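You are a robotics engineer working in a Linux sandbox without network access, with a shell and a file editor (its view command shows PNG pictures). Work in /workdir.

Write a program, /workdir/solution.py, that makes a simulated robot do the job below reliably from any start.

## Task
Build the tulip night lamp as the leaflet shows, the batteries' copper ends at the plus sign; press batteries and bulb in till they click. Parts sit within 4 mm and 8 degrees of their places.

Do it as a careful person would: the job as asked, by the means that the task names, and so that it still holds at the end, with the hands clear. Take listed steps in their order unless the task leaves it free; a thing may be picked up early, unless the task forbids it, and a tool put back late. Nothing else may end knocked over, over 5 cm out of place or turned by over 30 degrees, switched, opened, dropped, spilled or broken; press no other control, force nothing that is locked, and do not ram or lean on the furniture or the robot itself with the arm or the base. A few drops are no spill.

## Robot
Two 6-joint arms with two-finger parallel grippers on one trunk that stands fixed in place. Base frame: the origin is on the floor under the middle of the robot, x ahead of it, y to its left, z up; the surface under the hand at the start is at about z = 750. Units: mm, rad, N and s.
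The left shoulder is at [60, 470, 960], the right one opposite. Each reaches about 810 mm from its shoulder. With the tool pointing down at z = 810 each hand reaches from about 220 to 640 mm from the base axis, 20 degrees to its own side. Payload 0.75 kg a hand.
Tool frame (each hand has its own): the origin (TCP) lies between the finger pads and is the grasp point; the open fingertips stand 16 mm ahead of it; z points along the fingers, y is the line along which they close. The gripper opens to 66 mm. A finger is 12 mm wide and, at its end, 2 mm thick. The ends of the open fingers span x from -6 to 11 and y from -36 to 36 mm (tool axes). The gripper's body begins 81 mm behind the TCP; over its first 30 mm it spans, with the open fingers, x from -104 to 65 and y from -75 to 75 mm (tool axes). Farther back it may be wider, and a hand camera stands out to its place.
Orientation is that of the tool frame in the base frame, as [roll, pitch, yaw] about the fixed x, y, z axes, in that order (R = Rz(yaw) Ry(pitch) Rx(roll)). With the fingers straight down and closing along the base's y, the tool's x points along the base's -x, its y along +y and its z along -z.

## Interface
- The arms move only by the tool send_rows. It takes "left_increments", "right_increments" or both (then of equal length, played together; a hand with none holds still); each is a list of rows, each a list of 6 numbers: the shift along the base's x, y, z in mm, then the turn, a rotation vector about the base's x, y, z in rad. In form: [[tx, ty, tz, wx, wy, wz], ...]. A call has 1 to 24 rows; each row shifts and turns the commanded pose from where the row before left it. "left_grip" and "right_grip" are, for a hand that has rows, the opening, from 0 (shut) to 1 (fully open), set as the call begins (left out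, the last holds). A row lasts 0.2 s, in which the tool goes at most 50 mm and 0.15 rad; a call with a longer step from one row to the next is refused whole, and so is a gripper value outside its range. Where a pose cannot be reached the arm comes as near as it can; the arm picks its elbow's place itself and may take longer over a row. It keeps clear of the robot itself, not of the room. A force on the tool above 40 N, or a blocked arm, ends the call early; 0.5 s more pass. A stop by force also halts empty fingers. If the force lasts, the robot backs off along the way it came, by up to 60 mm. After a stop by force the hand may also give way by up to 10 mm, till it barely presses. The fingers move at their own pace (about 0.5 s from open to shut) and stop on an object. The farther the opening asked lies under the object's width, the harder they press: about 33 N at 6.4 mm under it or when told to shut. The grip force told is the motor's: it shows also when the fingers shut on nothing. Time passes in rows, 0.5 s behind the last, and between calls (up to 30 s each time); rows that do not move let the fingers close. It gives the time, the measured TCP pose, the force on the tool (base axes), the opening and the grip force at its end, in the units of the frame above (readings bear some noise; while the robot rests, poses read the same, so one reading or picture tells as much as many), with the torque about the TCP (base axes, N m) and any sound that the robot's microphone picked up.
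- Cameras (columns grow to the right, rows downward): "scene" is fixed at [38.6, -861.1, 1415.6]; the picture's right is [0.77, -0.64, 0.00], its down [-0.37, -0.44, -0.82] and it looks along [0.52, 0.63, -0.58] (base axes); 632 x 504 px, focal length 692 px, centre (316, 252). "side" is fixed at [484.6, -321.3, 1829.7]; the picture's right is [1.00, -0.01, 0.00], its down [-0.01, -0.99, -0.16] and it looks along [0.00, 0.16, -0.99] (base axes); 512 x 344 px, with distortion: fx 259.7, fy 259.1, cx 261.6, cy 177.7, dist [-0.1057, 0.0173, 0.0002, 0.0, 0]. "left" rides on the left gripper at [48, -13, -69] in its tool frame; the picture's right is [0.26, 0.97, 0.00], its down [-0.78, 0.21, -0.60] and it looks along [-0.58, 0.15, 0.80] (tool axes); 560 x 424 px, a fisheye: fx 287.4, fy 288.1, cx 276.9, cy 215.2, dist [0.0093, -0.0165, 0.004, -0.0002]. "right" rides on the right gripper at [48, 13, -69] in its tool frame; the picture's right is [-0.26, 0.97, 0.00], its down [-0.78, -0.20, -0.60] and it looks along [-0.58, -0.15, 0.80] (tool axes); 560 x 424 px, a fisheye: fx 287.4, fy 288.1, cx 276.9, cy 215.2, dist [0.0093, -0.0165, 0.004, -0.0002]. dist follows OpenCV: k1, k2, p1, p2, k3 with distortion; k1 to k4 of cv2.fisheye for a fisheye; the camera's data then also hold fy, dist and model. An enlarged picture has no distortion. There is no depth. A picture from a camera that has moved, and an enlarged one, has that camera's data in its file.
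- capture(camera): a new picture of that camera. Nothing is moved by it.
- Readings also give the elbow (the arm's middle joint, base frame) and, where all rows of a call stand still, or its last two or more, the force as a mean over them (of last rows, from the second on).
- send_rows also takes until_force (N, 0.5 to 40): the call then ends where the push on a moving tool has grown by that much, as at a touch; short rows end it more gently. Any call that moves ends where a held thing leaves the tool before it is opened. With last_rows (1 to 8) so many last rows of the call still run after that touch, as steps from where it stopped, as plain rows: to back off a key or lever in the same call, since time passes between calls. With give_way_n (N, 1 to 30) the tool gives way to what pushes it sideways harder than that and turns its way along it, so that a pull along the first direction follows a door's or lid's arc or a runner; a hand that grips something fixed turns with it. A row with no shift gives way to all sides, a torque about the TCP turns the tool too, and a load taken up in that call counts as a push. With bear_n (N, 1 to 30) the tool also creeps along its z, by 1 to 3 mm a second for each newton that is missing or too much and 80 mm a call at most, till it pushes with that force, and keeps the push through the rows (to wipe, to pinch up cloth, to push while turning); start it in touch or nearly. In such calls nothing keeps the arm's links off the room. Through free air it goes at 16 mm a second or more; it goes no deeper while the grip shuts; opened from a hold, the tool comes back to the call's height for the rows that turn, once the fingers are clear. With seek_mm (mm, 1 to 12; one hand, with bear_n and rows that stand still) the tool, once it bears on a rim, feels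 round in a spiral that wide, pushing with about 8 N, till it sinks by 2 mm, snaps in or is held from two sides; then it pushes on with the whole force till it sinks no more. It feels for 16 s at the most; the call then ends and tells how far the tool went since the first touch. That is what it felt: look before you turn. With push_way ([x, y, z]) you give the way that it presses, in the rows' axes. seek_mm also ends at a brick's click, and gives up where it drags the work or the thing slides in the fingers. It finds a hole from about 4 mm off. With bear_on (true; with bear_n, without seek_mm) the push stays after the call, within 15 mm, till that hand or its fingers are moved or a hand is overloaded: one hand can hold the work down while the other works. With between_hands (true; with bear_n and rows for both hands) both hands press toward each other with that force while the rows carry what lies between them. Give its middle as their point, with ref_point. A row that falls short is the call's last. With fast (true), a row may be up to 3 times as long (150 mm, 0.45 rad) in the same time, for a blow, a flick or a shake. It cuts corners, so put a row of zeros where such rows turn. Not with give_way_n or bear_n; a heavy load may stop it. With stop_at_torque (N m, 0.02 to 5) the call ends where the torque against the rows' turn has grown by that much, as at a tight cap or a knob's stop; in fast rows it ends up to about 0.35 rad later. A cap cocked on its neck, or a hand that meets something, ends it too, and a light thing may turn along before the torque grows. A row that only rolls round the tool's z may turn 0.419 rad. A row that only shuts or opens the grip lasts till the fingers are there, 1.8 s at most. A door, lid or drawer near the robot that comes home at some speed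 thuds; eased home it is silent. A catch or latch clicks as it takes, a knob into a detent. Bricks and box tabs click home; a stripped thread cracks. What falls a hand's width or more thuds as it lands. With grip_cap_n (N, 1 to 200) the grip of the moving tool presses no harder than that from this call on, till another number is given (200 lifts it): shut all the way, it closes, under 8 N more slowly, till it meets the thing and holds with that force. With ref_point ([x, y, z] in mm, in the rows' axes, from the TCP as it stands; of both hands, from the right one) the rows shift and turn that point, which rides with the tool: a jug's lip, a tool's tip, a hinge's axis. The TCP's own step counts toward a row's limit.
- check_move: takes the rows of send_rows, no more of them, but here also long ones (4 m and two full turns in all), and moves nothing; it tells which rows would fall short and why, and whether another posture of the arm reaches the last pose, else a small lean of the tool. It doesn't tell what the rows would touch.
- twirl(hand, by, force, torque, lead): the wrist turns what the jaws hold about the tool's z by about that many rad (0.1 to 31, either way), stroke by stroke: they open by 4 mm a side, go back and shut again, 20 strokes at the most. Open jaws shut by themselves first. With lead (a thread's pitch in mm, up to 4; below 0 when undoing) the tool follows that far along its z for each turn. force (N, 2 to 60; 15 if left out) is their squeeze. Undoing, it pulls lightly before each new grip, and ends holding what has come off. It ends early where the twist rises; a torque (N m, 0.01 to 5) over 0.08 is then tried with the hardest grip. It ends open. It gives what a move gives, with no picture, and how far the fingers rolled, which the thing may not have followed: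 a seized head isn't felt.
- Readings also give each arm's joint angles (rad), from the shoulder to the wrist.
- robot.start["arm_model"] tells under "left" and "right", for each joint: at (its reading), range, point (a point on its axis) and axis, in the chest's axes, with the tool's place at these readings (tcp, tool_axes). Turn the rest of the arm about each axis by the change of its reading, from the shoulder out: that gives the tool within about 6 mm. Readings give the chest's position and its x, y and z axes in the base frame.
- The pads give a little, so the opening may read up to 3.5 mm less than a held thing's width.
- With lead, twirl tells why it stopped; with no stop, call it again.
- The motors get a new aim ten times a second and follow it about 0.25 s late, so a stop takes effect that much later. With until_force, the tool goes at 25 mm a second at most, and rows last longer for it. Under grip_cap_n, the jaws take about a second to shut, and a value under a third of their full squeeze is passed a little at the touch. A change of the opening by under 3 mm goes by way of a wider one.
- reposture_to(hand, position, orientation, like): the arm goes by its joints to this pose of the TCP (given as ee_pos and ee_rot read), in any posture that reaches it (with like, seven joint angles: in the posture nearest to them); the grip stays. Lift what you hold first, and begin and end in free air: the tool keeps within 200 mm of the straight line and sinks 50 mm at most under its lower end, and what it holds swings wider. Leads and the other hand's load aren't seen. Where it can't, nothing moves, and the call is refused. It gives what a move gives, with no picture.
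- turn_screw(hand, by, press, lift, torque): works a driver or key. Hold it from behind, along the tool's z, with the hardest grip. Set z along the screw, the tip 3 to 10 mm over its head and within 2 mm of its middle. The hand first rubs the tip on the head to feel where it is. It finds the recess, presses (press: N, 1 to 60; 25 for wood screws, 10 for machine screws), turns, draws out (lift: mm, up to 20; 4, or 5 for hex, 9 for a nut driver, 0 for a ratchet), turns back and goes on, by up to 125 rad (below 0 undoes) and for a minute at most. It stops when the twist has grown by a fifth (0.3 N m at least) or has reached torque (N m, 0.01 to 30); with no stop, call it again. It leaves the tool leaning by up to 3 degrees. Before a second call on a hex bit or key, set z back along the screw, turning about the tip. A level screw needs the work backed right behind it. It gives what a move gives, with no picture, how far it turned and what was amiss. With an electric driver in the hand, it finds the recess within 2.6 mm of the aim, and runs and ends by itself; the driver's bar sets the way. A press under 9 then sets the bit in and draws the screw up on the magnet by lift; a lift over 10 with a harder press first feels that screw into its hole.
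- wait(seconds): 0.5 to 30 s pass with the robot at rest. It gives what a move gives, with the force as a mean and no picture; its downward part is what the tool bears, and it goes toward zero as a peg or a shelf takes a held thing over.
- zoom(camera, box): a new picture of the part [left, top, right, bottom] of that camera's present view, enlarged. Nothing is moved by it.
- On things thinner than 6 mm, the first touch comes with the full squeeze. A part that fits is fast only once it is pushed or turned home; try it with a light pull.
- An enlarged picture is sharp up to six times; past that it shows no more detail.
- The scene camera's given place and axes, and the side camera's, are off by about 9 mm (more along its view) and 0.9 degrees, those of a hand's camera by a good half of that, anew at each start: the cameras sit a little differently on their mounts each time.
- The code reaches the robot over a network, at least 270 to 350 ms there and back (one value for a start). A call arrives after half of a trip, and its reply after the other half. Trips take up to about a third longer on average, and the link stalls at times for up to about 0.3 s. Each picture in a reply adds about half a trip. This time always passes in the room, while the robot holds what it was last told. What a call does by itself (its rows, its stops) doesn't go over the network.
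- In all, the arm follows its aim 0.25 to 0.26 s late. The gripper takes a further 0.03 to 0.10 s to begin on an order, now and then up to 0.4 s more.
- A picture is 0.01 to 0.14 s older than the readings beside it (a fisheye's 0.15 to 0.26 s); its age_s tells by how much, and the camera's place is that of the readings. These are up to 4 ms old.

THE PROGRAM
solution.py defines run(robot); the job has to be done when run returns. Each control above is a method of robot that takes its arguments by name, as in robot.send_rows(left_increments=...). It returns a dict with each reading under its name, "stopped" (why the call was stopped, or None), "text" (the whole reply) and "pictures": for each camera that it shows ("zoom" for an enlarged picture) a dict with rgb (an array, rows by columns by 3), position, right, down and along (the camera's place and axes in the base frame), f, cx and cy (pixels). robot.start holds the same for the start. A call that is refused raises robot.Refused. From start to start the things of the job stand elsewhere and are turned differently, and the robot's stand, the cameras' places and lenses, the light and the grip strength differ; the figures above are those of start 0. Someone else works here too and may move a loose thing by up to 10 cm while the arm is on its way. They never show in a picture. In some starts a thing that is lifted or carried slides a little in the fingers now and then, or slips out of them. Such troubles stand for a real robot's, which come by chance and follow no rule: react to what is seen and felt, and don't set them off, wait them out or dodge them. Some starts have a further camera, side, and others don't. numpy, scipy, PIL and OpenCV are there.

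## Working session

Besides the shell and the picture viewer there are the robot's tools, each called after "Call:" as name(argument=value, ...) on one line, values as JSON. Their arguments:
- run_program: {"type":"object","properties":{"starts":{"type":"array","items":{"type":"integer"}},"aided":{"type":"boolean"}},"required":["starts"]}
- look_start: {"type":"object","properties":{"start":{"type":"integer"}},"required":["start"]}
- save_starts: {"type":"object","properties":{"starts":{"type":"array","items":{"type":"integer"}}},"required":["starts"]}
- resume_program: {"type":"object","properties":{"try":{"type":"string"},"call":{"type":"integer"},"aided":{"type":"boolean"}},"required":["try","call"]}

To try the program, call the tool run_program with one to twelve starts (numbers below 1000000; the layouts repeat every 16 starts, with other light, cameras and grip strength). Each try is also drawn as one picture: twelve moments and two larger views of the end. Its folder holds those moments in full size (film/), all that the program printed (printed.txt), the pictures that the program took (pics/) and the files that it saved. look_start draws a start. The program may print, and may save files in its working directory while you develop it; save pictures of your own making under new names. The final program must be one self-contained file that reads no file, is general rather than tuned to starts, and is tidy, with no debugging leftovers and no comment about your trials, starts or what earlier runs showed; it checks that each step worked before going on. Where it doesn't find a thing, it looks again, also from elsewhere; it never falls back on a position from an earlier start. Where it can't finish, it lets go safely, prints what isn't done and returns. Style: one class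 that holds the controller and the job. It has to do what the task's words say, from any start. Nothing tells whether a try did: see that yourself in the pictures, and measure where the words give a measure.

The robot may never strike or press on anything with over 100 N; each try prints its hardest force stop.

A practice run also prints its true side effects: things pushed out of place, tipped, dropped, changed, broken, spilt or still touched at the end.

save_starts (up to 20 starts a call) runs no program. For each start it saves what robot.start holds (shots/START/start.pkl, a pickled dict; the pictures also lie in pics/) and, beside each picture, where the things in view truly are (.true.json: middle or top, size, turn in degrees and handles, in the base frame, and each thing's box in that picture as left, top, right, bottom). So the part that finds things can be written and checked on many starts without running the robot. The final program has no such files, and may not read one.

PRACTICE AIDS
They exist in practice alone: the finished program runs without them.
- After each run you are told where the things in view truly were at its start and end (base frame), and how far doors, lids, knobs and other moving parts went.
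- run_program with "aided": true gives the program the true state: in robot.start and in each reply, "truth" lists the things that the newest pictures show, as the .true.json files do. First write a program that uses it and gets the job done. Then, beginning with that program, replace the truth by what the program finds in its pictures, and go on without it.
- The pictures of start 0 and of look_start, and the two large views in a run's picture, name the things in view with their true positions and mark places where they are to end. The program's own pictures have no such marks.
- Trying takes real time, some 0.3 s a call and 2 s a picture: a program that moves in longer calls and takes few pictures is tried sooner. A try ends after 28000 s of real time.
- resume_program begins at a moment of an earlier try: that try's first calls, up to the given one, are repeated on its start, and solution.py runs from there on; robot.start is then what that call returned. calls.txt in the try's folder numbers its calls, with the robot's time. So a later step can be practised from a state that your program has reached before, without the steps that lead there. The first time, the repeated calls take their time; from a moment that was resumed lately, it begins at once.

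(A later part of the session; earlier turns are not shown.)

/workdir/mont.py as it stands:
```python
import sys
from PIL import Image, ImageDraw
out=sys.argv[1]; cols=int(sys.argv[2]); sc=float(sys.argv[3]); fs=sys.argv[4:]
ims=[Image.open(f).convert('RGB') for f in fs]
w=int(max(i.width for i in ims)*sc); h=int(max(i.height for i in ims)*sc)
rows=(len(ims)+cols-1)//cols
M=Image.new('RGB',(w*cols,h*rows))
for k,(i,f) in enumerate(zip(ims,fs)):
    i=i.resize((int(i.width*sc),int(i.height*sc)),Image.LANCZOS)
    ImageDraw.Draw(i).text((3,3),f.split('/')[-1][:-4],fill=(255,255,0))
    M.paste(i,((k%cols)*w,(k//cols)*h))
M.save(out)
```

```bash
cd /workdir; for s in 11 12 2 4 5 7; do echo "== $s"; grep -E '===|things|cpu' runs/015_start$s/log.txt | cut -c1-260; done; sed -n '/install tulip/,$p' runs/015_start11/log.txt | cut -c1-200 | head -90
```

```text
== 11
[68 187s] things stand[0. 0. 0.] foot[ 325. -253.  750.] board[330. -31. 750.] leaflet[ 560. -180.  750.] tulip[368.  45. 758.] tulip[371. -30. 758.] tulip[ 373. -105.  758.] battery[506. -93. 759.] battery[ 457. -226.  757.] bulb[ 461. -144.  752.] deck[ 310.
[68 187s] cpu 80.311430416
[68 187s] === install battery
[95 248s] === install battery
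[122 314s] === install deck
[149 371s] === install bulb
[180 441s] === install tulip
[268 665s] end cpu 162.784187147
== 12
[71 188s] things stand[0. 0. 0.] foot[ 474. -234.  750.] board[312.   7. 750.] leaflet[ 600. -140.  750.] tulip[338.  89. 758.] tulip[352.  15. 758.] tulip[367. -59. 758.] battery[301. -55. 762.] bulb[ 307. -226.  753.] ring[ 327. -172.  747.] deck[ 437. -485.
[71 188s] cpu 77.367909337
[71 188s] === install battery
[114 295s] === install battery
[145 362s] === install deck
[176 426s] === install bulb
[206 492s] === install tulip
[286 687s] end cpu 157.671510352
== 2
[94 238s] things stand[0. 0. 0.] foot[ 482. -175.  750.] board[417.  40. 750.] leaflet[ 600. -100.  750.] tulip[455. 117. 758.] tulip[458.  42. 758.] tulip[462. -33. 758.] battery[405. 245. 754.] ring[ 348. -154.  740.] battery[407. 172. 763.] deck[ 454. -372.
[94 238s] cpu 119.694704516
[94 238s] === install battery
[175 448s] === install battery
[283 719s] === install deck
[308 770s] === install bulb
[338 842s] === install tulip
[424 1069s] end cpu 279.112762748
== 4
[66 175s] things stand[0. 0. 0.] foot[ 303. -137.  750.] board[327.  98. 750.] leaflet[630. -60. 750.] tulip[363. 176. 758.] tulip[368. 101. 758.] tulip[373.  26. 758.] battery[427.  88. 757.] bulb[292. 182. 759.] ring[ 496. -150.  744.] battery[280. 214. 763.
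[66 175s] cpu 75.00106667
[66 175s] === install battery
[130 335s] === install battery
[198 506s] === install deck
[225 562s] === install bulb
[296 738s] === install tulip
[370 923s] end cpu 211.024382027
== 5
[158 312s] end cpu 122.947930285
== 7
[68 175s] things stand[0. 0. 0.] foot[ 494. -142.  750.] board[299.  37. 750.] leaflet[600. -60. 750.] tulip[342. 111. 758.] tulip[340.  36. 758.] tulip[338. -39. 758.] battery[387. 303. 758.] battery[281. -11. 757.] bulb[ 347. -205.  764.] ring[ 342. -135.  7
[68 175s] cpu 69.373779813
[68 175s] === install battery
[129 320s] === install battery
[169 410s] === install deck
[197 466s] === install bulb
[229 543s] === install tulip
[312 746s] end cpu 158.801001172
[180 441s] === install tulip
[182 450s] fit find tulip 0.93 moved [ 4.1 -0.2 -0.7 -0.7 -0.3 -0. ] vs [-4.7 -2.3 -0.2]
[184 458s] fit track tulip 0.54 moved [-1.1 -0.1 -0.3  0.2  0.8 -0. ] vs [-4.9 -2.5 -0.6]
[186 458s] fit detect tulip 0.56 moved [ 1.1 -2.7  0.1 -1.1  0.7  0. ] vs [-5.2 -2.4 -0.4]
[187 458s] fit detect tulip 0.33 moved [ 24.7  59.5   3.2  -0.1  -0.1 -34.9] vs [-64.9  36.5 -46.9]
[189 472s] fit find tulip 0.92 moved [-0.9  1.7  0.8  1.1  0.1  0. ] vs [-5.5 -1.6  0.6]
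[192 486s] fit track tulip 0.82 moved [-4.8 -0.9 -0.9 -0.5  3.4  0. ] vs [-7.2 -2.1 -0.4]
[192 486s] plan tulip [366.9  45.9 757.2] right cost 0.1 final lean 25 gap 38
[193 492s]     mv r [  0.1  22.3  -9.5  15.3   6.3 -85.4] -> [376.2  43.  891.1] F [3.2 5.3 1.9] gap 37.8
[194 492s] fit track tulip 0.81 moved [ 0.2  0.1  0.3  0.   0.1 -0. ] vs [-6.9 -2.  -0.1]
[195 496s]     mv r [-2.8  2.5 -3.1  7.5  2.3  1.3] -> [373.8  46.8 891.3] F [1.3 3.  2.2] gap 37.8
[196 498s]     mv r [ -1.   -0.8 -10.6   0.    0.    0. ] -> [372.5  46.6 884. ] F [0.7 2.4 2.1] gap 37.8
[197 499s]     mv r [ 0.1 -0.5 -7.5  0.   0.   0. ] -> [372.3  47.2 878.6] F [1.7 1.4 2.6] gap 37.8
[198 501s]     mv r [ 0.4 -1.2 -8.2  0.   0.   0. ] -> [372.   47.1 870.2] F [0.9 0.8 2.7] gap 37.8
[199 502s]     mv r [ 0.7 -1.  -8.1  0.   0.   0. ] -> [370.7  45.5 862.5] F [1.4 2.4 2. ] gap 37.8
[200 504s]     mv r [ 1.9  0.6 -8.6  0.   0.   0. ] -> [372.5  45.6 853.5] F [0.5 0.6 2. ] gap 37.8
[201 506s]     mv r [0. 0. 0. 0. 0. 0.] -> [373.2  44.8 852.8] F [-2.1 -4.3  4. ] gap 10.8
[202 508s]     mv r [0. 0. 0. 0. 0. 0.] -> [372.8  44.3 850.5] F [-2.6 -3.6  0.8] gap 37.9
[203 510s]     mv r [ 3.5  3.6 63.9  1.6 -1.5  0.2] -> [374.3  45.7 886.6] F [-1.1 -1.4 -3.5] gap 37.9
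[203 510s] picked False
[205 513s] fit find tulip 0.81 moved [-0.5 -0.   0.4  0.6  0.7 -0. ] vs [-6.7 -2.5  0.3]
[207 522s] fit track tulip 0.93 moved [-0.1  0.  -0.3 -0.   0.   0. ] vs [-6.8 -2.4  0. ]
[207 522s] plan tulip [366.6  46.  757.6] right cost 0.1 final lean 25 gap 38
[208 528s]     mv r [47.2  3.1 -7.7  2.  10.9 72.6] -> [373.   44.2 883.3] F [3.4 4.1 1.1] gap 37.8
[209 528s] fit track tulip 0.82 moved [-0.2  0.2  0.3  0.1  0.2 -0. ] vs [-6.8 -2.3  0.3]
[210 532s]     mv r [ 2.5  0.1  5.   1.6 -5.9 -1. ] -> [377.   44.3 888.4] F [2.2 3.5 1.8] gap 37.8
[211 534s]     mv r [-3.   0.8 -5.9  0.   0.   0. ] -> [374.1  45.3 884. ] F [2.2 2.6 2. ] gap 37.8
[212 536s]     mv r [-0.6  0.2 -9.9  0.   0.   0. ] -> [373.1  45.8 877.1] F [1.8 1.2 2.9] gap 37.8
[213 537s]     mv r [ 0.4 -0.4 -7.6  0.   0.   0. ] -> [372.9  45.9 870. ] F [1.6 2.6 2.1] gap 37.8
[214 538s]     mv r [ 0.6 -0.5 -7.9  0.   0.   0. ] -> [372.9  45.9 862.5] F [0.9 1.4 2.4] gap 37.8
[215 540s]     mv r [ 0.6 -0.5 -8.2  0.   0.   0. ] -> [372.9  45.8 854.5] F [1.  2.2 1.1] gap 37.8
[216 542s]     mv r [0. 0. 0. 0. 0. 0.] -> [373.5  46.1 854. ] F [1.1 1.1 5.9] gap 11.0
[217 544s]     mv r [0. 0. 0. 0. 0. 0.] -> [372.3  44.9 852. ] F [0.7 2.5 2.3] gap 38.3
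[218 546s]     mv r [ 2.4  4.3 64.   1.9 -1.1 -0. ] -> [374.   45.4 885.5] F [-0.3 -1.5 -3.7] gap 38.3
[218 546s] picked False
[220 550s] fit find tulip 0.85 moved [ 1.8  0.7 -1.8  0.8 -1.1 -0.1] vs [-6.  -1.4 -1.5]
[222 558s] fit track tulip 0.92 moved [-1.7 -1.8  1.5 -0.3  0.5  0. ] vs [-7.3 -2.9 -0.1]
[222 558s] plan tulip [366.5  45.  757.5] right cost 0.1 final lean 25 gap 38
[223 566s]     mv r [ 59.6 -10.6 -10.8   1.1  16.4 104.3] -> [377.1  42.5 904.4] F [1.9 3.9 2.2] gap 37.9
[224 568s]     mv r [ 59.6 -10.6 -10.8   1.1  16.4 104.3] -> [373.1  44.1 890.9] F [2.3 2.4 2.6] gap 37.9
[225 568s] fit track tulip 0.79 moved [-0.4  0.8  0.7  0.1  0.1  0. ] vs [-7.6 -2.2  0.7]
[226 572s]     mv r [ 2.  -2.2 -2.4  3.1 -7.4 -0.4] -> [375.   42.4 883.4] F [2.8 4.1 1.4] gap 37.9
[227 573s]     mv r [-2.6  1.6 -2.8  0.   0.   0. ] -> [372.6  44.8 883.5] F [-0.1  0.2  1.9] gap 37.9
[228 575s]     mv r [-0.2 -0.8 -9.6  0.   0.   0. ] -> [372.5  44.4 876. ] F [1.4 1.6 2.4] gap 37.9
[229 576s]     mv r [-0.2 -0.4 -7.1  0.   0.   0. ] -> [372.3  43.8 869.4] F [1.8 1.  2. ] gap 37.9
[230 578s]     mv r [ 0.   0.2 -7.4  0.   0.   0. ] -> [371.9  43.5 860.9] F [2.3 2.4 2.3] gap 37.9
[231 579s]     mv r [ 0.4  0.5 -6.2  0.   0.   0. ] -> [372.   44.2 854.7] F [1.4 2.9 2.9] gap 37.9
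[232 581s]     mv r [0. 0. 0. 0. 0. 0.] -> [371.7  44.1 853.6] F [ 1.1 -0.3  5.4] gap 11.0
[233 583s]     mv r [0. 0. 0. 0. 0. 0.] -> [371.6  43.8 852.4] F [-1.7 -2.9  0.4] gap 37.9
[234 585s]     mv r [ 2.6  4.2 63.9  1.8 -1.2  0. ] -> [371.   44.2 886.6] F [ 0.2 -1.9 -4.2] gap 37.9
[234 585s] picked False
[236 588s] fit find tulip 0.84 moved [ 0.9  1.6 -0.6  1.1  1.1 -0. ] vs [-6.6 -1.6 -0.1]
[239 600s] fit track tulip 0.93 moved [-1.1 -1.4  0.  -0.8  0.6  0.1] vs [-7.2 -2.2 -0.1]
[239 600s] plan tulip [365.9  46.1 757.7] right cost 0.1 final lean 25 gap 38
[240 607s]     mv r [ 39.1   5.9 -15.5   2.4   0.8  87.2] -> [375.1  43.6 887.6] F [-1.1  0.   0. ] gap 37.9
[241 607s] fit track tulip 0.82 moved [-0.1  0.1  0.3  0.   0.  -0. ] vs [-7.2 -2.1  0.2]
[242 611s]     mv r [ 2.9 -1.8  0.4  1.6 -6.8 -1.2] -> [377.8  40.7 881. ] F [2.6 4.1 1.3] gap 37.9
[243 613s]     mv r [-0.6  2.   7.   0.9  0.1 -0. ] -> [377.3  42.6 889.1] F [-0.2 -1.4 -0.7] gap 37.9
[244 615s]     mv r [-1.5  0.8 -6.   0.   0.   0. ] -> [376.5  44.2 888.9] F [1.7 3.2 1.1] gap 37.9
[245 616s]     mv r [-1.2 -0.5 -7.6  0.   0.   0. ] -> [374.9  44.4 882.4] F [1.1 2.2 2.5] gap 37.9
[246 618s]     mv r [ 0.1 -0.5 -9.4  0.   0.   0. ] -> [374.8  44.1 873.6] F [2.  2.4 2.7] gap 37.9
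[247 620s]     mv r [ 0.2 -0.2 -9.8  0.   0.   0. ] -> [374.4  43.3 862.4] F [-1.  -0.4  1.6] gap 37.9
[248 621s]     mv r [ 0.6  0.6 -8.3  0.   0.   0. ] -> [374.6  44.3 855.3] F [0.5 2.3 1.9] gap 37.9
[249 623s]     mv r [ 0.3 -0.3 -1.2  0.   0.   0. ] -> [374.8  44.1 854.5] F [1.4 2.4 2.7] gap 37.9
[250 624s]     mv r [0. 0. 0. 0. 0. 0.] -> [374.7  44.  854.1] F [ 0.1 -0.6  6. ] gap 11.0
[251 626s]     mv r [0. 0. 0. 0. 0. 0.] -> [375.   43.7 853.6] F [-0.9  0.   1.9] gap 37.9
[252 628s]     mv r [ 2.4  4.2 64.   1.9 -1.1 -0. ] -> [375.9  43.7 886.4] F [-0.7 -1.6 -4.3] gap 37.9
[252 628s] picked False
[254 632s] fit find tulip 0.84 moved [ 0.1 -0.6  1.1 -0.1 -0.2  0. ] vs [-7.3 -2.6  1.3]
[256 638s] fit track tulip 0.88 moved [ 0.2  0.1 -1.5 -0.2  0.3  0. ] vs [-6.9 -2.4 -0.2]
[256 638s] plan tulip [366.1  45.6 757.5] right cost 0.1 final lean 25 gap 38
[257 646s]     mv r [-34.9  66.1 -80.8 -14.    7.1 -89.2] -> [383.1  40.8 873.3] F [-1.5 -4.1  2.6] gap 38.1
[258 646s] fit track tulip 0.81 moved [ 0.1  0.7  0.8  0.1  0.1 -0. ] vs [-6.6 -1.8  0.6]
[259 650s]     mv r [-6.3  3.2 15.2  6.3  0.4  0.3] -> [374.1  45.3 887.8] F [1.7 3.4 2.5] gap 38.1
[260 652s]     mv r [ 4.7 -2.9  0.5 -0.4 -0.7  0.2] -> [379.4  41.1 886.9] F [-0.2  0.2  1.7] gap 38.1
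[261 654s]     mv r [-3.2  3.1 -5.1  0.   0.   0. ] -> [376.2  44.1 883.4] F [ 0.4 -1.7  1.5] gap 38.1
[262 655s]     mv r [-0.4  0.3 -9.6  0.   0.   0. ] -> [376.2  45.8 874.1] F [1.8 2.2 1.8] gap 38.1
[263 657s]     mv r [-0.3 -1.4 -9.8  0.   0.   0. ] -> [375.3  44.6 865.2] F [1.5 1.2 2.2] gap 38.1
[264 658s]     mv r [ 0.5 -0.2 -5.4  0.   0.   0. ] -> [375.5  45.3 860.3] F [0.9 2.4 1.3] gap 38.1
[265 660s]     mv r [ 0.3 -0.9 -5.9  0.   0.   0. ] -> [375.1  44.9 854.2] F [1.4 2.6 3.6] gap 38.1
[266 661s]     mv r [0. 0. 0. 0. 0. 0.] -> [374.9  44.8 853.9] F [0.4 1.  5.5] gap 11.0
[267 663s]     mv r [0. 0. 0. 0. 0. 0.] -> [375.5  43.7 852.9] F [2.3 1.4 2.8] gap 38.0
[268 665s]     mv r [ 2.6  4.1 64.1  1.8 -1.2  0. ] -> [374.8  43.2 886.4] F [-1.4 -0.6 -3.8] gap 38.0
[268 665s] picked False
Traceback (most recent call last):
  File "solution.py", line 1650, in run
    try: plain(robot)
         ~~~~~^^^^^^^
  File "solution.py", line 1557, in run
    builder.build()
```

```bash
cd /workdir && for s in 12 2 4 7; do echo "== $s"; sed -n '/install tulip/,$p' runs/015_start$s/log.txt | grep -E 'plan|0\. 0\. 0\. 0\. 0\. 0\.|picked' | cut -c1-200 | head -12; done; echo; cut -c1-180 runs/015_start5/log.txt | head -150
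```

```text
== 12
[212 513s] plan tulip [335.9  88.5 756.4] right cost 0.0 final lean 25 gap 38
[221 533s]     mv r [0. 0. 0. 0. 0. 0.] -> [343.9  86.9 853.4] F [-1.9 -4.8  2.6] gap 11.5
[222 535s]     mv r [0. 0. 0. 0. 0. 0.] -> [343.9  86.7 852.9] F [-0.9  0.5  0.9] gap 38.5
[223 537s] picked False
[227 547s] plan tulip [337.1  91.7 756.6] right cost 0.0 final lean 25 gap 38
[237 570s]     mv r [0. 0. 0. 0. 0. 0.] -> [343.2  87.5 852. ] F [-0.5  1.3  5.7] gap 11.8
[238 571s]     mv r [0. 0. 0. 0. 0. 0.] -> [343.6  86.5 851.1] F [0.9 2.  2.8] gap 38.6
[239 574s] picked False
[243 585s] plan tulip [336.4  91.1 756.6] right cost 0.0 final lean 25 gap 38
[255 612s]     mv r [0. 0. 0. 0. 0. 0.] -> [343.9  84.8 852.2] F [1.1 0.4 6.2] gap 11.2
[256 614s]     mv r [0. 0. 0. 0. 0. 0.] -> [343.   84.8 851.8] F [2.5 3.4 2.4] gap 38.2
[257 616s] picked False
== 2
[344 866s] plan tulip [449.3 116.  758.6] right cost 3.9 final lean 55 gap 38
[356 892s]     mv r [0. 0. 0. 0. 0. 0.] -> [457.3 113.5 848.3] F [-5.5 -6.9  1.8] gap 11.5
[357 893s]     mv r [0. 0. 0. 0. 0. 0.] -> [457.6 114.3 849.7] F [-2.5 -1.4  2.6] gap 37.7
[358 895s] picked False
[362 908s] plan tulip [450.6 116.3 758.2] right cost 3.8 final lean 55 gap 38
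[374 935s]     mv r [0. 0. 0. 0. 0. 0.] -> [458.8 112.3 855.2] F [-2.  -2.3  3.2] gap 11.5
[375 937s]     mv r [0. 0. 0. 0. 0. 0.] -> [459.3 112.3 854.7] F [0.5 1.6 0.7] gap 38.4
[376 939s] picked False
[381 956s] plan tulip [451.2 115.9 758.3] right cost 4.1 final lean 55 gap 38
[389 976s] picked False
[395 996s] plan tulip [452.2 117.7 756.1] right cost 4.3 final lean 45 gap 38
[405 1022s]     mv r [0. 0. 0. 0. 0. 0.] -> [460.2 115.  851.6] F [1.9 4.1 5.1] gap 11.3
== 4
[300 755s] plan tulip [361.5 180.3 756.8] left cost 0.5 final lean 35 gap 38
[309 775s]     mv l [0. 0. 0. 0. 0. 0.] -> [368.2 184.4 852.2] F [ 1.  -0.8  6.3] gap 11.1
[310 777s]     mv l [0. 0. 0. 0. 0. 0.] -> [368.1 184.3 851.7] F [-0.6  0.8  2.3] gap 38.0
[311 779s] picked False
[315 790s] plan tulip [361.7 178.9 756.8] left cost 0.6 final lean 35 gap 38
[323 809s]     mv l [0. 0. 0. 0. 0. 0.] -> [367.5 184.6 852.8] F [-0.3 -0.1  5.3] gap 10.9
[324 811s]     mv l [0. 0. 0. 0. 0. 0.] -> [366.9 185.2 851.7] F [-0.9  2.8  0.9] gap 37.8
[325 813s] picked False
[329 826s] plan tulip [362.  178.5 756.2] left cost 0.6 final lean 35 gap 38
[338 847s]     mv l [0. 0. 0. 0. 0. 0.] -> [368.2 184.2 851.7] F [-1.2 -0.1  5.7] gap 10.6
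[339 849s]     mv l [0. 0. 0. 0. 0. 0.] -> [367.4 184.2 851.1] F [0.  1.  1.3] gap 37.9
[340 851s] picked False
== 7
[234 565s] plan tulip [340.5 112.6 757.9] right cost 0.3 final lean 35 gap 38
[245 588s]     mv r [0. 0. 0. 0. 0. 0.] -> [345.9 111.7 853.2] F [-2.4 -2.8  4.3] gap 12.2
[246 590s]     mv r [0. 0. 0. 0. 0. 0.] -> [346. 112. 853.] F [1.6 2.7 0.7] gap 38.3
[247 592s] picked False
[251 603s] plan tulip [339.4 112.4 758. ] right cost 0.3 final lean 35 gap 38
[262 626s]     mv r [0. 0. 0. 0. 0. 0.] -> [347.8 112.4 852.2] F [-0.7 -1.1  4.9] gap 11.9
[263 628s]     mv r [0. 0. 0. 0. 0. 0.] -> [347.6 112.3 851.8] F [ 0.9 -0.6  1.1] gap 38.2
[264 630s] picked False
[269 646s] plan tulip [340.8 114.1 758.3] right cost 0.3 final lean 35 gap 38
[279 669s]     mv r [0. 0. 0. 0. 0. 0.] -> [349.3 109.3 852.8] F [1.3 2.5 5. ] gap 11.7
[280 671s]     mv r [0. 0. 0. 0. 0. 0.] -> [349.3 109.6 852.6] F [1.7 3.5 0.5] gap 38.1
[281 673s] picked False

[4 6s] fit detect foot 0.15 moved [-10.3   3.8  14.4  -0.8   2.5  -1.2] vs [-186.4  241.5   14.9]
[5 6s] fit detect foot 0.10 moved [ -9.  -10.   13.3   1.5   2.   -0. ] vs [-162.7 -260.6   13.8]
[6 6s] fit detect foot 0.07 moved [ 11.4  -5.7 -13.4  -0.3   0.8  67.7] vs [-45.4  -8.1 -12.9]
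[9 15s] fit detect foot 0.97 moved [ 0.2 -0.9 -9.1  2.5 -0.1 77.5] vs [-11.2   9.6  -8.6]
[9 15s] sighting 0.75
[11 24s] fit cal foot 0.94 moved [ 4.2  0.3  6.1  0.5 -0.2 -0.4] vs [ 4.8 -6.1  6.6]
[11 24s] sighting 1.18
[13 32s] fit cal foot 0.96 moved [ 1.1 -0.1 -1.6  1.1 -0.7  0.4] vs [ 1.  -8.1 -1.1]
[13 32s] sighting 4.1
[15 39s] fit cal foot 0.94 moved [ 0.   1.2 -0.2  0.6 -0.  -0. ] vs [ 1.1 -7.7  0.3]
[15 39s] sighting 2.92
[17 46s] fit cal foot 0.96 moved [ 0.7 -0.2 -0.4 -0.2 -0.1  0. ] vs [ 1.8 -8.4  0.1]
[17 46s] sighting 1.12
[19 55s] fit cal foot 0.95 moved [ 0.4  0.3  0.5  0.2  0.  -0. ] vs [ 1.6 -7.9  1. ]
[19 55s] sighting 1.0
[23 66s] fit detect board 0.85 moved [ -0.8  -7.  -14.2   2.6   1.8 -83. ] vs [  0.7  24.  -14.2]
[23 66s] sighting 1.39
[26 80s] fit cal board 0.78 moved [-2.1 -4.7 -2.1  0.9  0.4  0.1] vs [-6.1 -5.9 -2.1]
[26 80s] sighting 1.16
[28 89s] fit cal board 0.84 moved [ 4.1 -4.3  1.3 -0.2  0.3 -0.7] vs [ 1.1 -6.9  1.3]
[28 89s] sighting 4.86
[30 96s] fit cal board 0.89 moved [0.2 4.4 0.7 0.4 0.5 0.2] vs [1.5 1.5 0.7]
[30 96s] sighting 5.18
[32 102s] fit cal foot 0.96 moved [-3.   2.1  1.  -0.  -0.3  0.1] vs [-1.6 -6.   1.5]
[32 102s] sighting 1.31
[34 108s] fit cal foot 0.94 moved [-0.3 -0.5  0.   0.1 -0.2 -0.2] vs [-0.2 -6.6  0.5]
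[34 108s] sighting 1.62
[37 114s] fit detect dome 0.14 moved [-5.1 -7.2  4.9  0.5 -0.   0. ] vs [-135.1  369.7    1.9]
[38 114s] fit detect dome 0.20 moved [-12.9  -0.3   8.5   0.2   0.8  -0. ] vs [-189.2  367.1    5.5]
[39 114s] fit detect dome 0.35 moved [-4.9 -5.4  0.5  0.6  0.9 -0. ] vs [-141.   293.9   -2.5]
[40 114s] fit detect battery 0.79 moved [-3.8  0.8 -3.  -0.1  0.9 10.1] vs [ 4.  -5.2 -4.9]
[41 114s] fit detect battery 0.89 moved [ -7.1 -11.2   1.    1.    1.2 -82. ] vs [-0.2 -0.9  4. ]
[42 114s] fit detect bulb 0.86 moved [-0.9  2.5  3.   0.3 -0.1 -3.2] vs [ 3.2 -3.1 -1.9]
[43 114s] fit detect ring 0.52 moved [ -0.6 -21.2  10.6   0.4   1.7 -99.1] vs [-6.5 12.6 15.9]
[46 134s] fit detect dome 0.34 moved [  8.  -12.    1.7   0.4  -0.7  -0. ] vs [-120.6  377.8   -1.3]
[47 134s] fit detect dome 0.12 moved [ 7.5  7.   8.1 -0.2  0.2 -0. ] vs [ 37.8 522.8   5.1]
[48 134s] fit detect dome 0.26 moved [-4.3  8.4 -4.1  0.1  0.1  0. ] vs [213.3 311.   -7.1]
[51 142s] fit detect dome 0.12 moved [-4.6 -4.3  8.  -0.4  0.  -0. ] vs [ 32.9 571.9   5. ]
[52 142s] fit detect dome 0.09 moved [ 3.1  2.8 -5.8  0.7  0.4 -0. ] vs [-83.8 702.3  -8.9]
[55 147s] fit detect dome 0.16 moved [ 3.7 -8.7 -1.5 -0.3 -0.4 -0. ] vs [ 35.6 575.6  -4.5]
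[56 147s] fit detect dome 0.17 moved [-12.9   2.9   0.7  -1.7  -0.1  -0. ] vs [-100.6  711.8   -2.3]
[57 147s] fit detect dome 0.11 moved [-10.9   1.2  -5.    0.3   0.1  -0. ] vs [-43.3 842.2  -8. ]
[61 157s] fit detect deck 0.89 moved [-0.2  1.9  4.4  0.2  0.3 17.1] vs [-2.4 -4.7  0.4]
[62 157s] fit detect dome 0.47 moved [2.1 5.5 2.1 0.1 0.4 0. ] vs [-279.9 -125.    -0.9]
[63 157s] fit detect dome 0.42 moved [ 5.   9.2 16.  -0.4 -2.1 -0. ] vs [ -68.  -230.6   13. ]
[64 157s] fit detect dome 0.34 moved [-6.6  9.   0.  -0.8  1.   0.1] vs [ 29.8 322.3  -3. ]
[65 157s] fit detect ring 0.85 moved [  4.6  -0.   -2.5  -0.8   0.3 -32.1] vs [-4.  -4.   2.8]
[68 170s] fit detect dome 0.55 moved [ 8.  -1.4 -3.8  0.4  2.1 -0. ] vs [ 6.2 -6.4 -6.8]
[69 170s] fit detect dome 0.37 moved [ 5.4 -2.3  6.3 -0.6 -0.2  0. ] vs [ -65.  -230.7    3.3]
[70 170s] fit detect dome 0.47 moved [ 4.1  2.7 12.5  0.2 -0.2 -0. ] vs [ -71.2 -266.9    9.5]
[73 178s] fit detect dome 0.40 moved [ 3.1 -3.8  5.9 -0.4  1.8  0. ] vs [-1.8 -1.9  2.8]
[74 178s] fit detect dome 0.19 moved [11.2  3.7  1.8  0.1 -1.5 -0. ] vs [-123.5  235.    -1.2]
[75 178s] fit detect dome 0.14 moved [-7.7  8.3  3.1 -0.   0.1 -0. ] vs [-185.1   69.8    0.1]
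[78 184s] fit detect dome 0.39 moved [ 4.2 -3.8  6.1  0.4  1.   0. ] vs [ 0.7 -0.7  3. ]
[79 184s] fit detect dome 0.49 moved [-14.7   1.3  -9.5  -1.3   3.4   3. ] vs [ 10.2 -18.  -12.6]
[80 184s] fit detect dome 0.29 moved [ 4.8  1.3 14.   0.2 -1.1 -0. ] vs [ 35.7 372.2  11. ]
[83 192s] fit detect dome 0.23 moved [ 5.1 -5.1  9.2 -0.2 -0.3 -0. ] vs [ 37.2 431.6   6.2]
[84 192s] fit detect dome 0.14 moved [-11.6  -5.8   5.4   0.4  -0.8  -0. ] vs [-145.3  297.6    2.4]
[85 192s] fit detect dome 0.11 moved [-9.7 -5.9 -0.5  0.7  0.3 -0. ] vs [-189.2  292.    -3.5]
[88 199s] fit detect dome 0.13 moved [-10.9  -6.5   4.4  -0.4  -0.1  -0. ] vs [-141.   297.     1.4]
[89 199s] fit detect dome 0.11 moved [ 1.1 -9.5  5.1 -0.5 -0.1 -0. ] vs [-169.1  281.6    2.1]
[90 199s] fit detect dome 0.28 moved [-4.7  5.5  5.2  0.1  0.3  0. ] vs [-141.7  218.1    2.2]
[94 210s] fit detect dome 0.13 moved [ 3.  -7.8 -2.7  0.2 -0.   0. ] vs [ 42.9 578.9  -5.7]
[95 210s] fit detect dome 0.14 moved [-3.9  9.7 -5.7  0.2 -0.2 -0. ] vs [-84.2 721.5  -8.7]
[98 216s] fit detect dome 0.10 moved [-2.4 -8.  -1.8 -0.7  1.9  0. ] vs [ 32.9 587.4  -4.9]
[99 216s] fit detect dome 0.15 moved [-10.2   5.1  -2.9  -0.3   0.1  -0. ] vs [-97.6 724.8  -5.9]
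[100 216s] fit detect dome 0.13 moved [-10.   -1.2  -2.   -0.6  -0.7   0. ] vs [-43.4 854.   -5. ]
[103 224s] fit detect dome 0.18 moved [-2.1 -1.5  7.4  0.8  0.7 -0. ] vs [-141.   395.1    4.4]
[104 224s] fit detect dome 0.13 moved [ -9.4 -11.9   0.5  -0.3  -0.2  -0. ] vs [-194.6  378.7   -2.5]
[105 224s] fit detect dome 0.14 moved [ 2.7 -6.3 -1.4  1.   0.9  0. ] vs [-108.4  394.9   -4.4]
[108 231s] fit detect dome 0.08 moved [ 6.3  5.5  9.5  0.1  0.3 -0. ] vs [ 34.2 525.7   6.5]
[109 231s] fit detect dome 0.24 moved [-11.5  -5.8   8.1  -0.2  -0.3  -0. ] vs [-146.9  387.3    5.1]
[110 231s] fit detect dome 0.24 moved [ 8.   1.4  8.2 -0.8 -0.4 -0. ] vs [-117.7  317.9    5.2]
[114 242s] fit detect dome 0.53 moved [ 0.8  1.5  6.1 -0.1  0.9 -0. ] vs [-0.4 -4.3  3.1]
[115 242s] fit detect dome 0.40 moved [-7.4  3.3 -1.1  1.1  1.2 -0. ] vs [-280.6 -139.3   -4.2]
[116 242s] fit detect dome 0.35 moved [ 8.4  6.6  7.4  1.  -1.8  0. ] vs [ -61.8 -243.5    4.3]
[119 249s] fit detect dome 0.58 moved [ 3.3  2.3 -1.3  1.2  2.6 -0. ] vs [ 4.7 -4.4 -4.4]
[120 249s] fit detect dome 0.53 moved [ 5.2 -1.9  4.3  0.   0.4  0. ] vs [ -64.3 -249.4    1.3]
[121 249s] fit detect dome 0.54 moved [ 3.4 -4.9  7.4  0.4  0.6 -0. ] vs [ -70.7 -287.9    4.4]
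[124 257s] fit detect dome 0.36 moved [ 7.2 -7.   0.4  0.6  2.   0. ] vs [ 2.6 -6.9 -2.7]
[125 257s] fit detect dome 0.19 moved [ 5.4  1.6 -7.9 -0.5  0.1 -0. ] vs [-129.5  235.7  -10.9]
[126 257s] fit detect dome 0.14 moved [-7.5 -1.2 -9.4 -0.5 -0.5 -0. ] vs [-185.7   60.4  -12.4]
[129 264s] fit detect dome 0.36 moved [ 4.2 -5.9  6.6 -0.7  1.   0. ] vs [ 0.6 -1.7  3.6]
[130 264s] fit detect dome 0.31 moved [ 3.7  2.1 14.9  0.4 -1.   0. ] vs [ 39.6 369.6  11.8]
[131 264s] fit detect dome 0.45 moved [-17.1   4.6  -7.9  -0.9   3.7   2.7] vs [  8.4 -15.9 -11.1]
[134 272s] fit detect dome 0.11 moved [-11.4  -9.2  -2.    0.7  -0.5   0. ] vs [-144.6  302.6   -5. ]
[135 272s] fit detect dome 0.14 moved [-7.4  3.9  1.8 -1.4  1.6 -0. ] vs [-110.   323.9   -1.3]
[136 272s] fit detect dome 0.11 moved [-10.9  -5.2  -2.4   1.    0.8  -0. ] vs [-189.7  301.1   -5.4]
[139 279s] fit detect dome 0.26 moved [ 6.4 -8.4  3.1 -0.8  0.6  0. ] vs [ 47.3 428.6   0.1]
[140 279s] fit detect dome 0.15 moved [ -5.6   0.7 -11.    0.6   0.3   0. ] vs [-115.2  305.7  -14. ]
[141 279s] fit detect dome 0.26 moved [ 0.1  3.2  7.2 -0.   1.5 -0. ] vs [212.3 289.1   4.1]
[145 291s] fit detect dome 0.13 moved [ -1.   -4.2 -14.7  -0.6   0.1   0. ] vs [236.6 705.4 -17.7]
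[146 291s] fit detect dome 0.16 moved [  9.3 -12.9   4.8   0.3  -0.4  -0. ] vs [-201.2  542.8    1.8]
[149 297s] fit detect dome 0.24 moved [ 3.6  7.4 10.   0.6  0.3 -0. ] vs [ 44. 597.   7.]
[150 297s] fit detect dome 0.11 moved [-5.4 -5.5 -8.8  0.1  0.8  0. ] vs [233.3 614.8 -11.9]
[151 297s] fit detect dome 0.17 moved [11.1 -4.8  1.  -0.7  0.4 -0. ] vs [224.2 711.6  -2. ]
[154 306s] fit detect dome 0.17 moved [-7.7 -4.   7.1  1.   0.6 -0. ] vs [-139.3  393.6    4.1]
[155 306s] fit detect dome 0.08 moved [ 0.9 -8.3  1.7  2.1  0.3  0. ] vs [-103.7  392.7   -1.4]
[156 306s] fit detect dome 0.14 moved [ -5.8 -10.2  -0.4   0.4  -0.9   0. ] vs [-187.1  378.2   -3.4]
Traceback (most recent call last):
  File "solution.py", line 1650, in run
    try: plain(robot)
         ~~~~~^^^^^^^
  File "solution.py", line 1557, in run
    builder.build()
    ~~~~~~~~~~~~~^^
  File "solution.py", line 1516, in build
    self.take_stock()
    ~~~~~~~~~~~~~~~^^
  File "solution.py", line 1618, in take_stock
    Base.take_stock(s)
    ~~~~~~~~~~~~~~~^^^
  File "solution.py", line 1211, in take_stock
    for view in self.survey([left, right]):
                ~~~~~~~~~~~^^^^^^^^^^^^^^^
  File "solution.py", line 1638, in survey
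    if s.surveys>MAXSURVEY: raise Exception('dev abort')
                            ^^^^^^^^^^^^^^^^^^^^^^^^^^^^
Exception: dev abort
[158 312s] end cpu 122.947930285
```

```bash
cd /workdir && ls runs/015_start11/ | head -80; ls runs/015_start11/film; python3 mont.py pics/m.png 4 1 runs/015_start11/f18*.jpg runs/015_start11/f19*.jpg
```

```text
calls.txt
f004_001_detect_foot.jpg
f005_002_detect_foot.jpg
f007_003_cal_foot.jpg
f009_004_cal_foot.jpg
f011_005_cal_foot.jpg
f013_006_cal_foot.jpg
f015_007_cal_foot.jpg
f019_008_detect_board.jpg
f021_009_cal_board.jpg
f023_010_detect_board.jpg
f025_011_cal_board.jpg
f027_012_cal_board.jpg
f029_013_cal_foot.jpg
f031_014_cal_foot.jpg
f034_015_detect_deck.jpg
f035_016_detect_dome.jpg
f036_017_detect_dome.jpg
f037_018_detect_dome.jpg
f038_019_detect_battery.jpg
f039_020_detect_battery.jpg
f040_021_detect_bulb.jpg
f043_022_detect_dome.jpg
f044_023_detect_dome.jpg
f045_024_detect_dome.jpg
f048_025_detect_dome.jpg
f049_026_detect_dome.jpg
f050_027_detect_dome.jpg
f053_028_detect_dome.jpg
f054_029_detect_dome.jpg
f055_030_detect_dome.jpg
f059_031_detect_deck.jpg
f060_032_detect_dome.jpg
f061_033_detect_dome.jpg
f062_034_detect_dome.jpg
f063_035_detect_ring.jpg
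f066_036_detect_dome.jpg
f068_037_find_foot.jpg
f070_038_find_battery.jpg
f072_039_track_battery.jpg
f074_040_track_battery.jpg
f083_041_track_foot.jpg
f083_042_held_battery.jpg
f086_043_track_foot.jpg
f086_044_held_battery.jpg
f095_045_track_foot.jpg
f095_046_track_battery.jpg
f097_047_find_battery.jpg
f099_048_track_battery.jpg
f101_049_track_battery.jpg
f110_050_track_foot.jpg
f110_051_held_battery.jpg
f113_052_track_foot.jpg
f113_053_held_battery.jpg
f122_054_track_foot.jpg
f122_055_track_battery.jpg
f124_056_find_deck.jpg
f127_057_track_deck.jpg
f136_058_track_foot.jpg
f136_059_held_deck.jpg
f138_060_track_foot.jpg
f138_061_held_deck.jpg
f146_062_track_foot.jpg
f146_063_held_deck.jpg
f149_064_track_foot.jpg
f149_065_track_deck.jpg
f151_066_find_bulb.jpg
f154_067_track_bulb.jpg
f156_068_track_bulb.jpg
f165_069_track_deck.jpg
f165_070_held_bulb.jpg
f168_071_track_deck.jpg
f168_072_held_bulb.jpg
f180_073_track_deck.jpg
f180_074_track_bulb.jpg
f182_075_find_tulip.jpg
f184_076_track_tulip.jpg
f186_077_detect_tulip.jpg
f187_078_detect_tulip.jpg
f189_079_find_tulip.jpg
00_0s.png
01_39s.png
02_76s.png
03_105s.png
04_138s.png
05_178s.png
06_227s.png
07_291s.png
08_371s.png
09_441s.png
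10_558s.png
11_665s.png
```

View /workdir/pics/m.png

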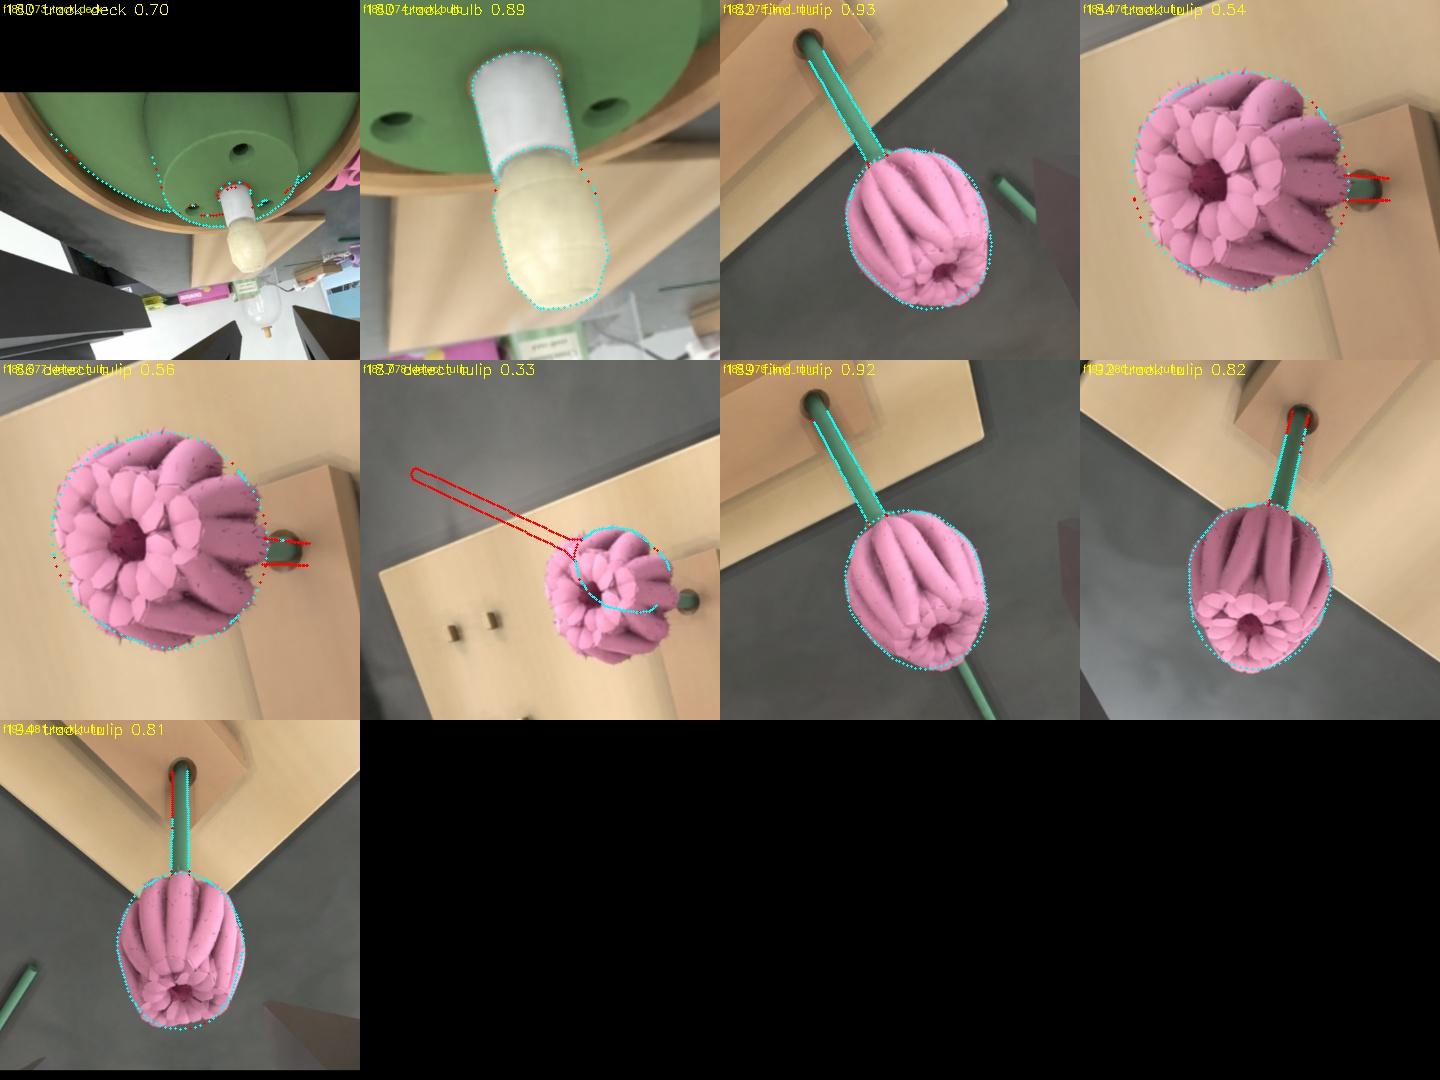

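```bash
cd /workdir && python3 mont.py pics/m2.png 4 1 runs/015_start5/f0{68,70,73,78,79}*.jpg runs/015_start5/f1{14,19,20,24}*.jpg runs/015_start11/f06[0-6]*dome*.jpg
```

```text
(no output)
```

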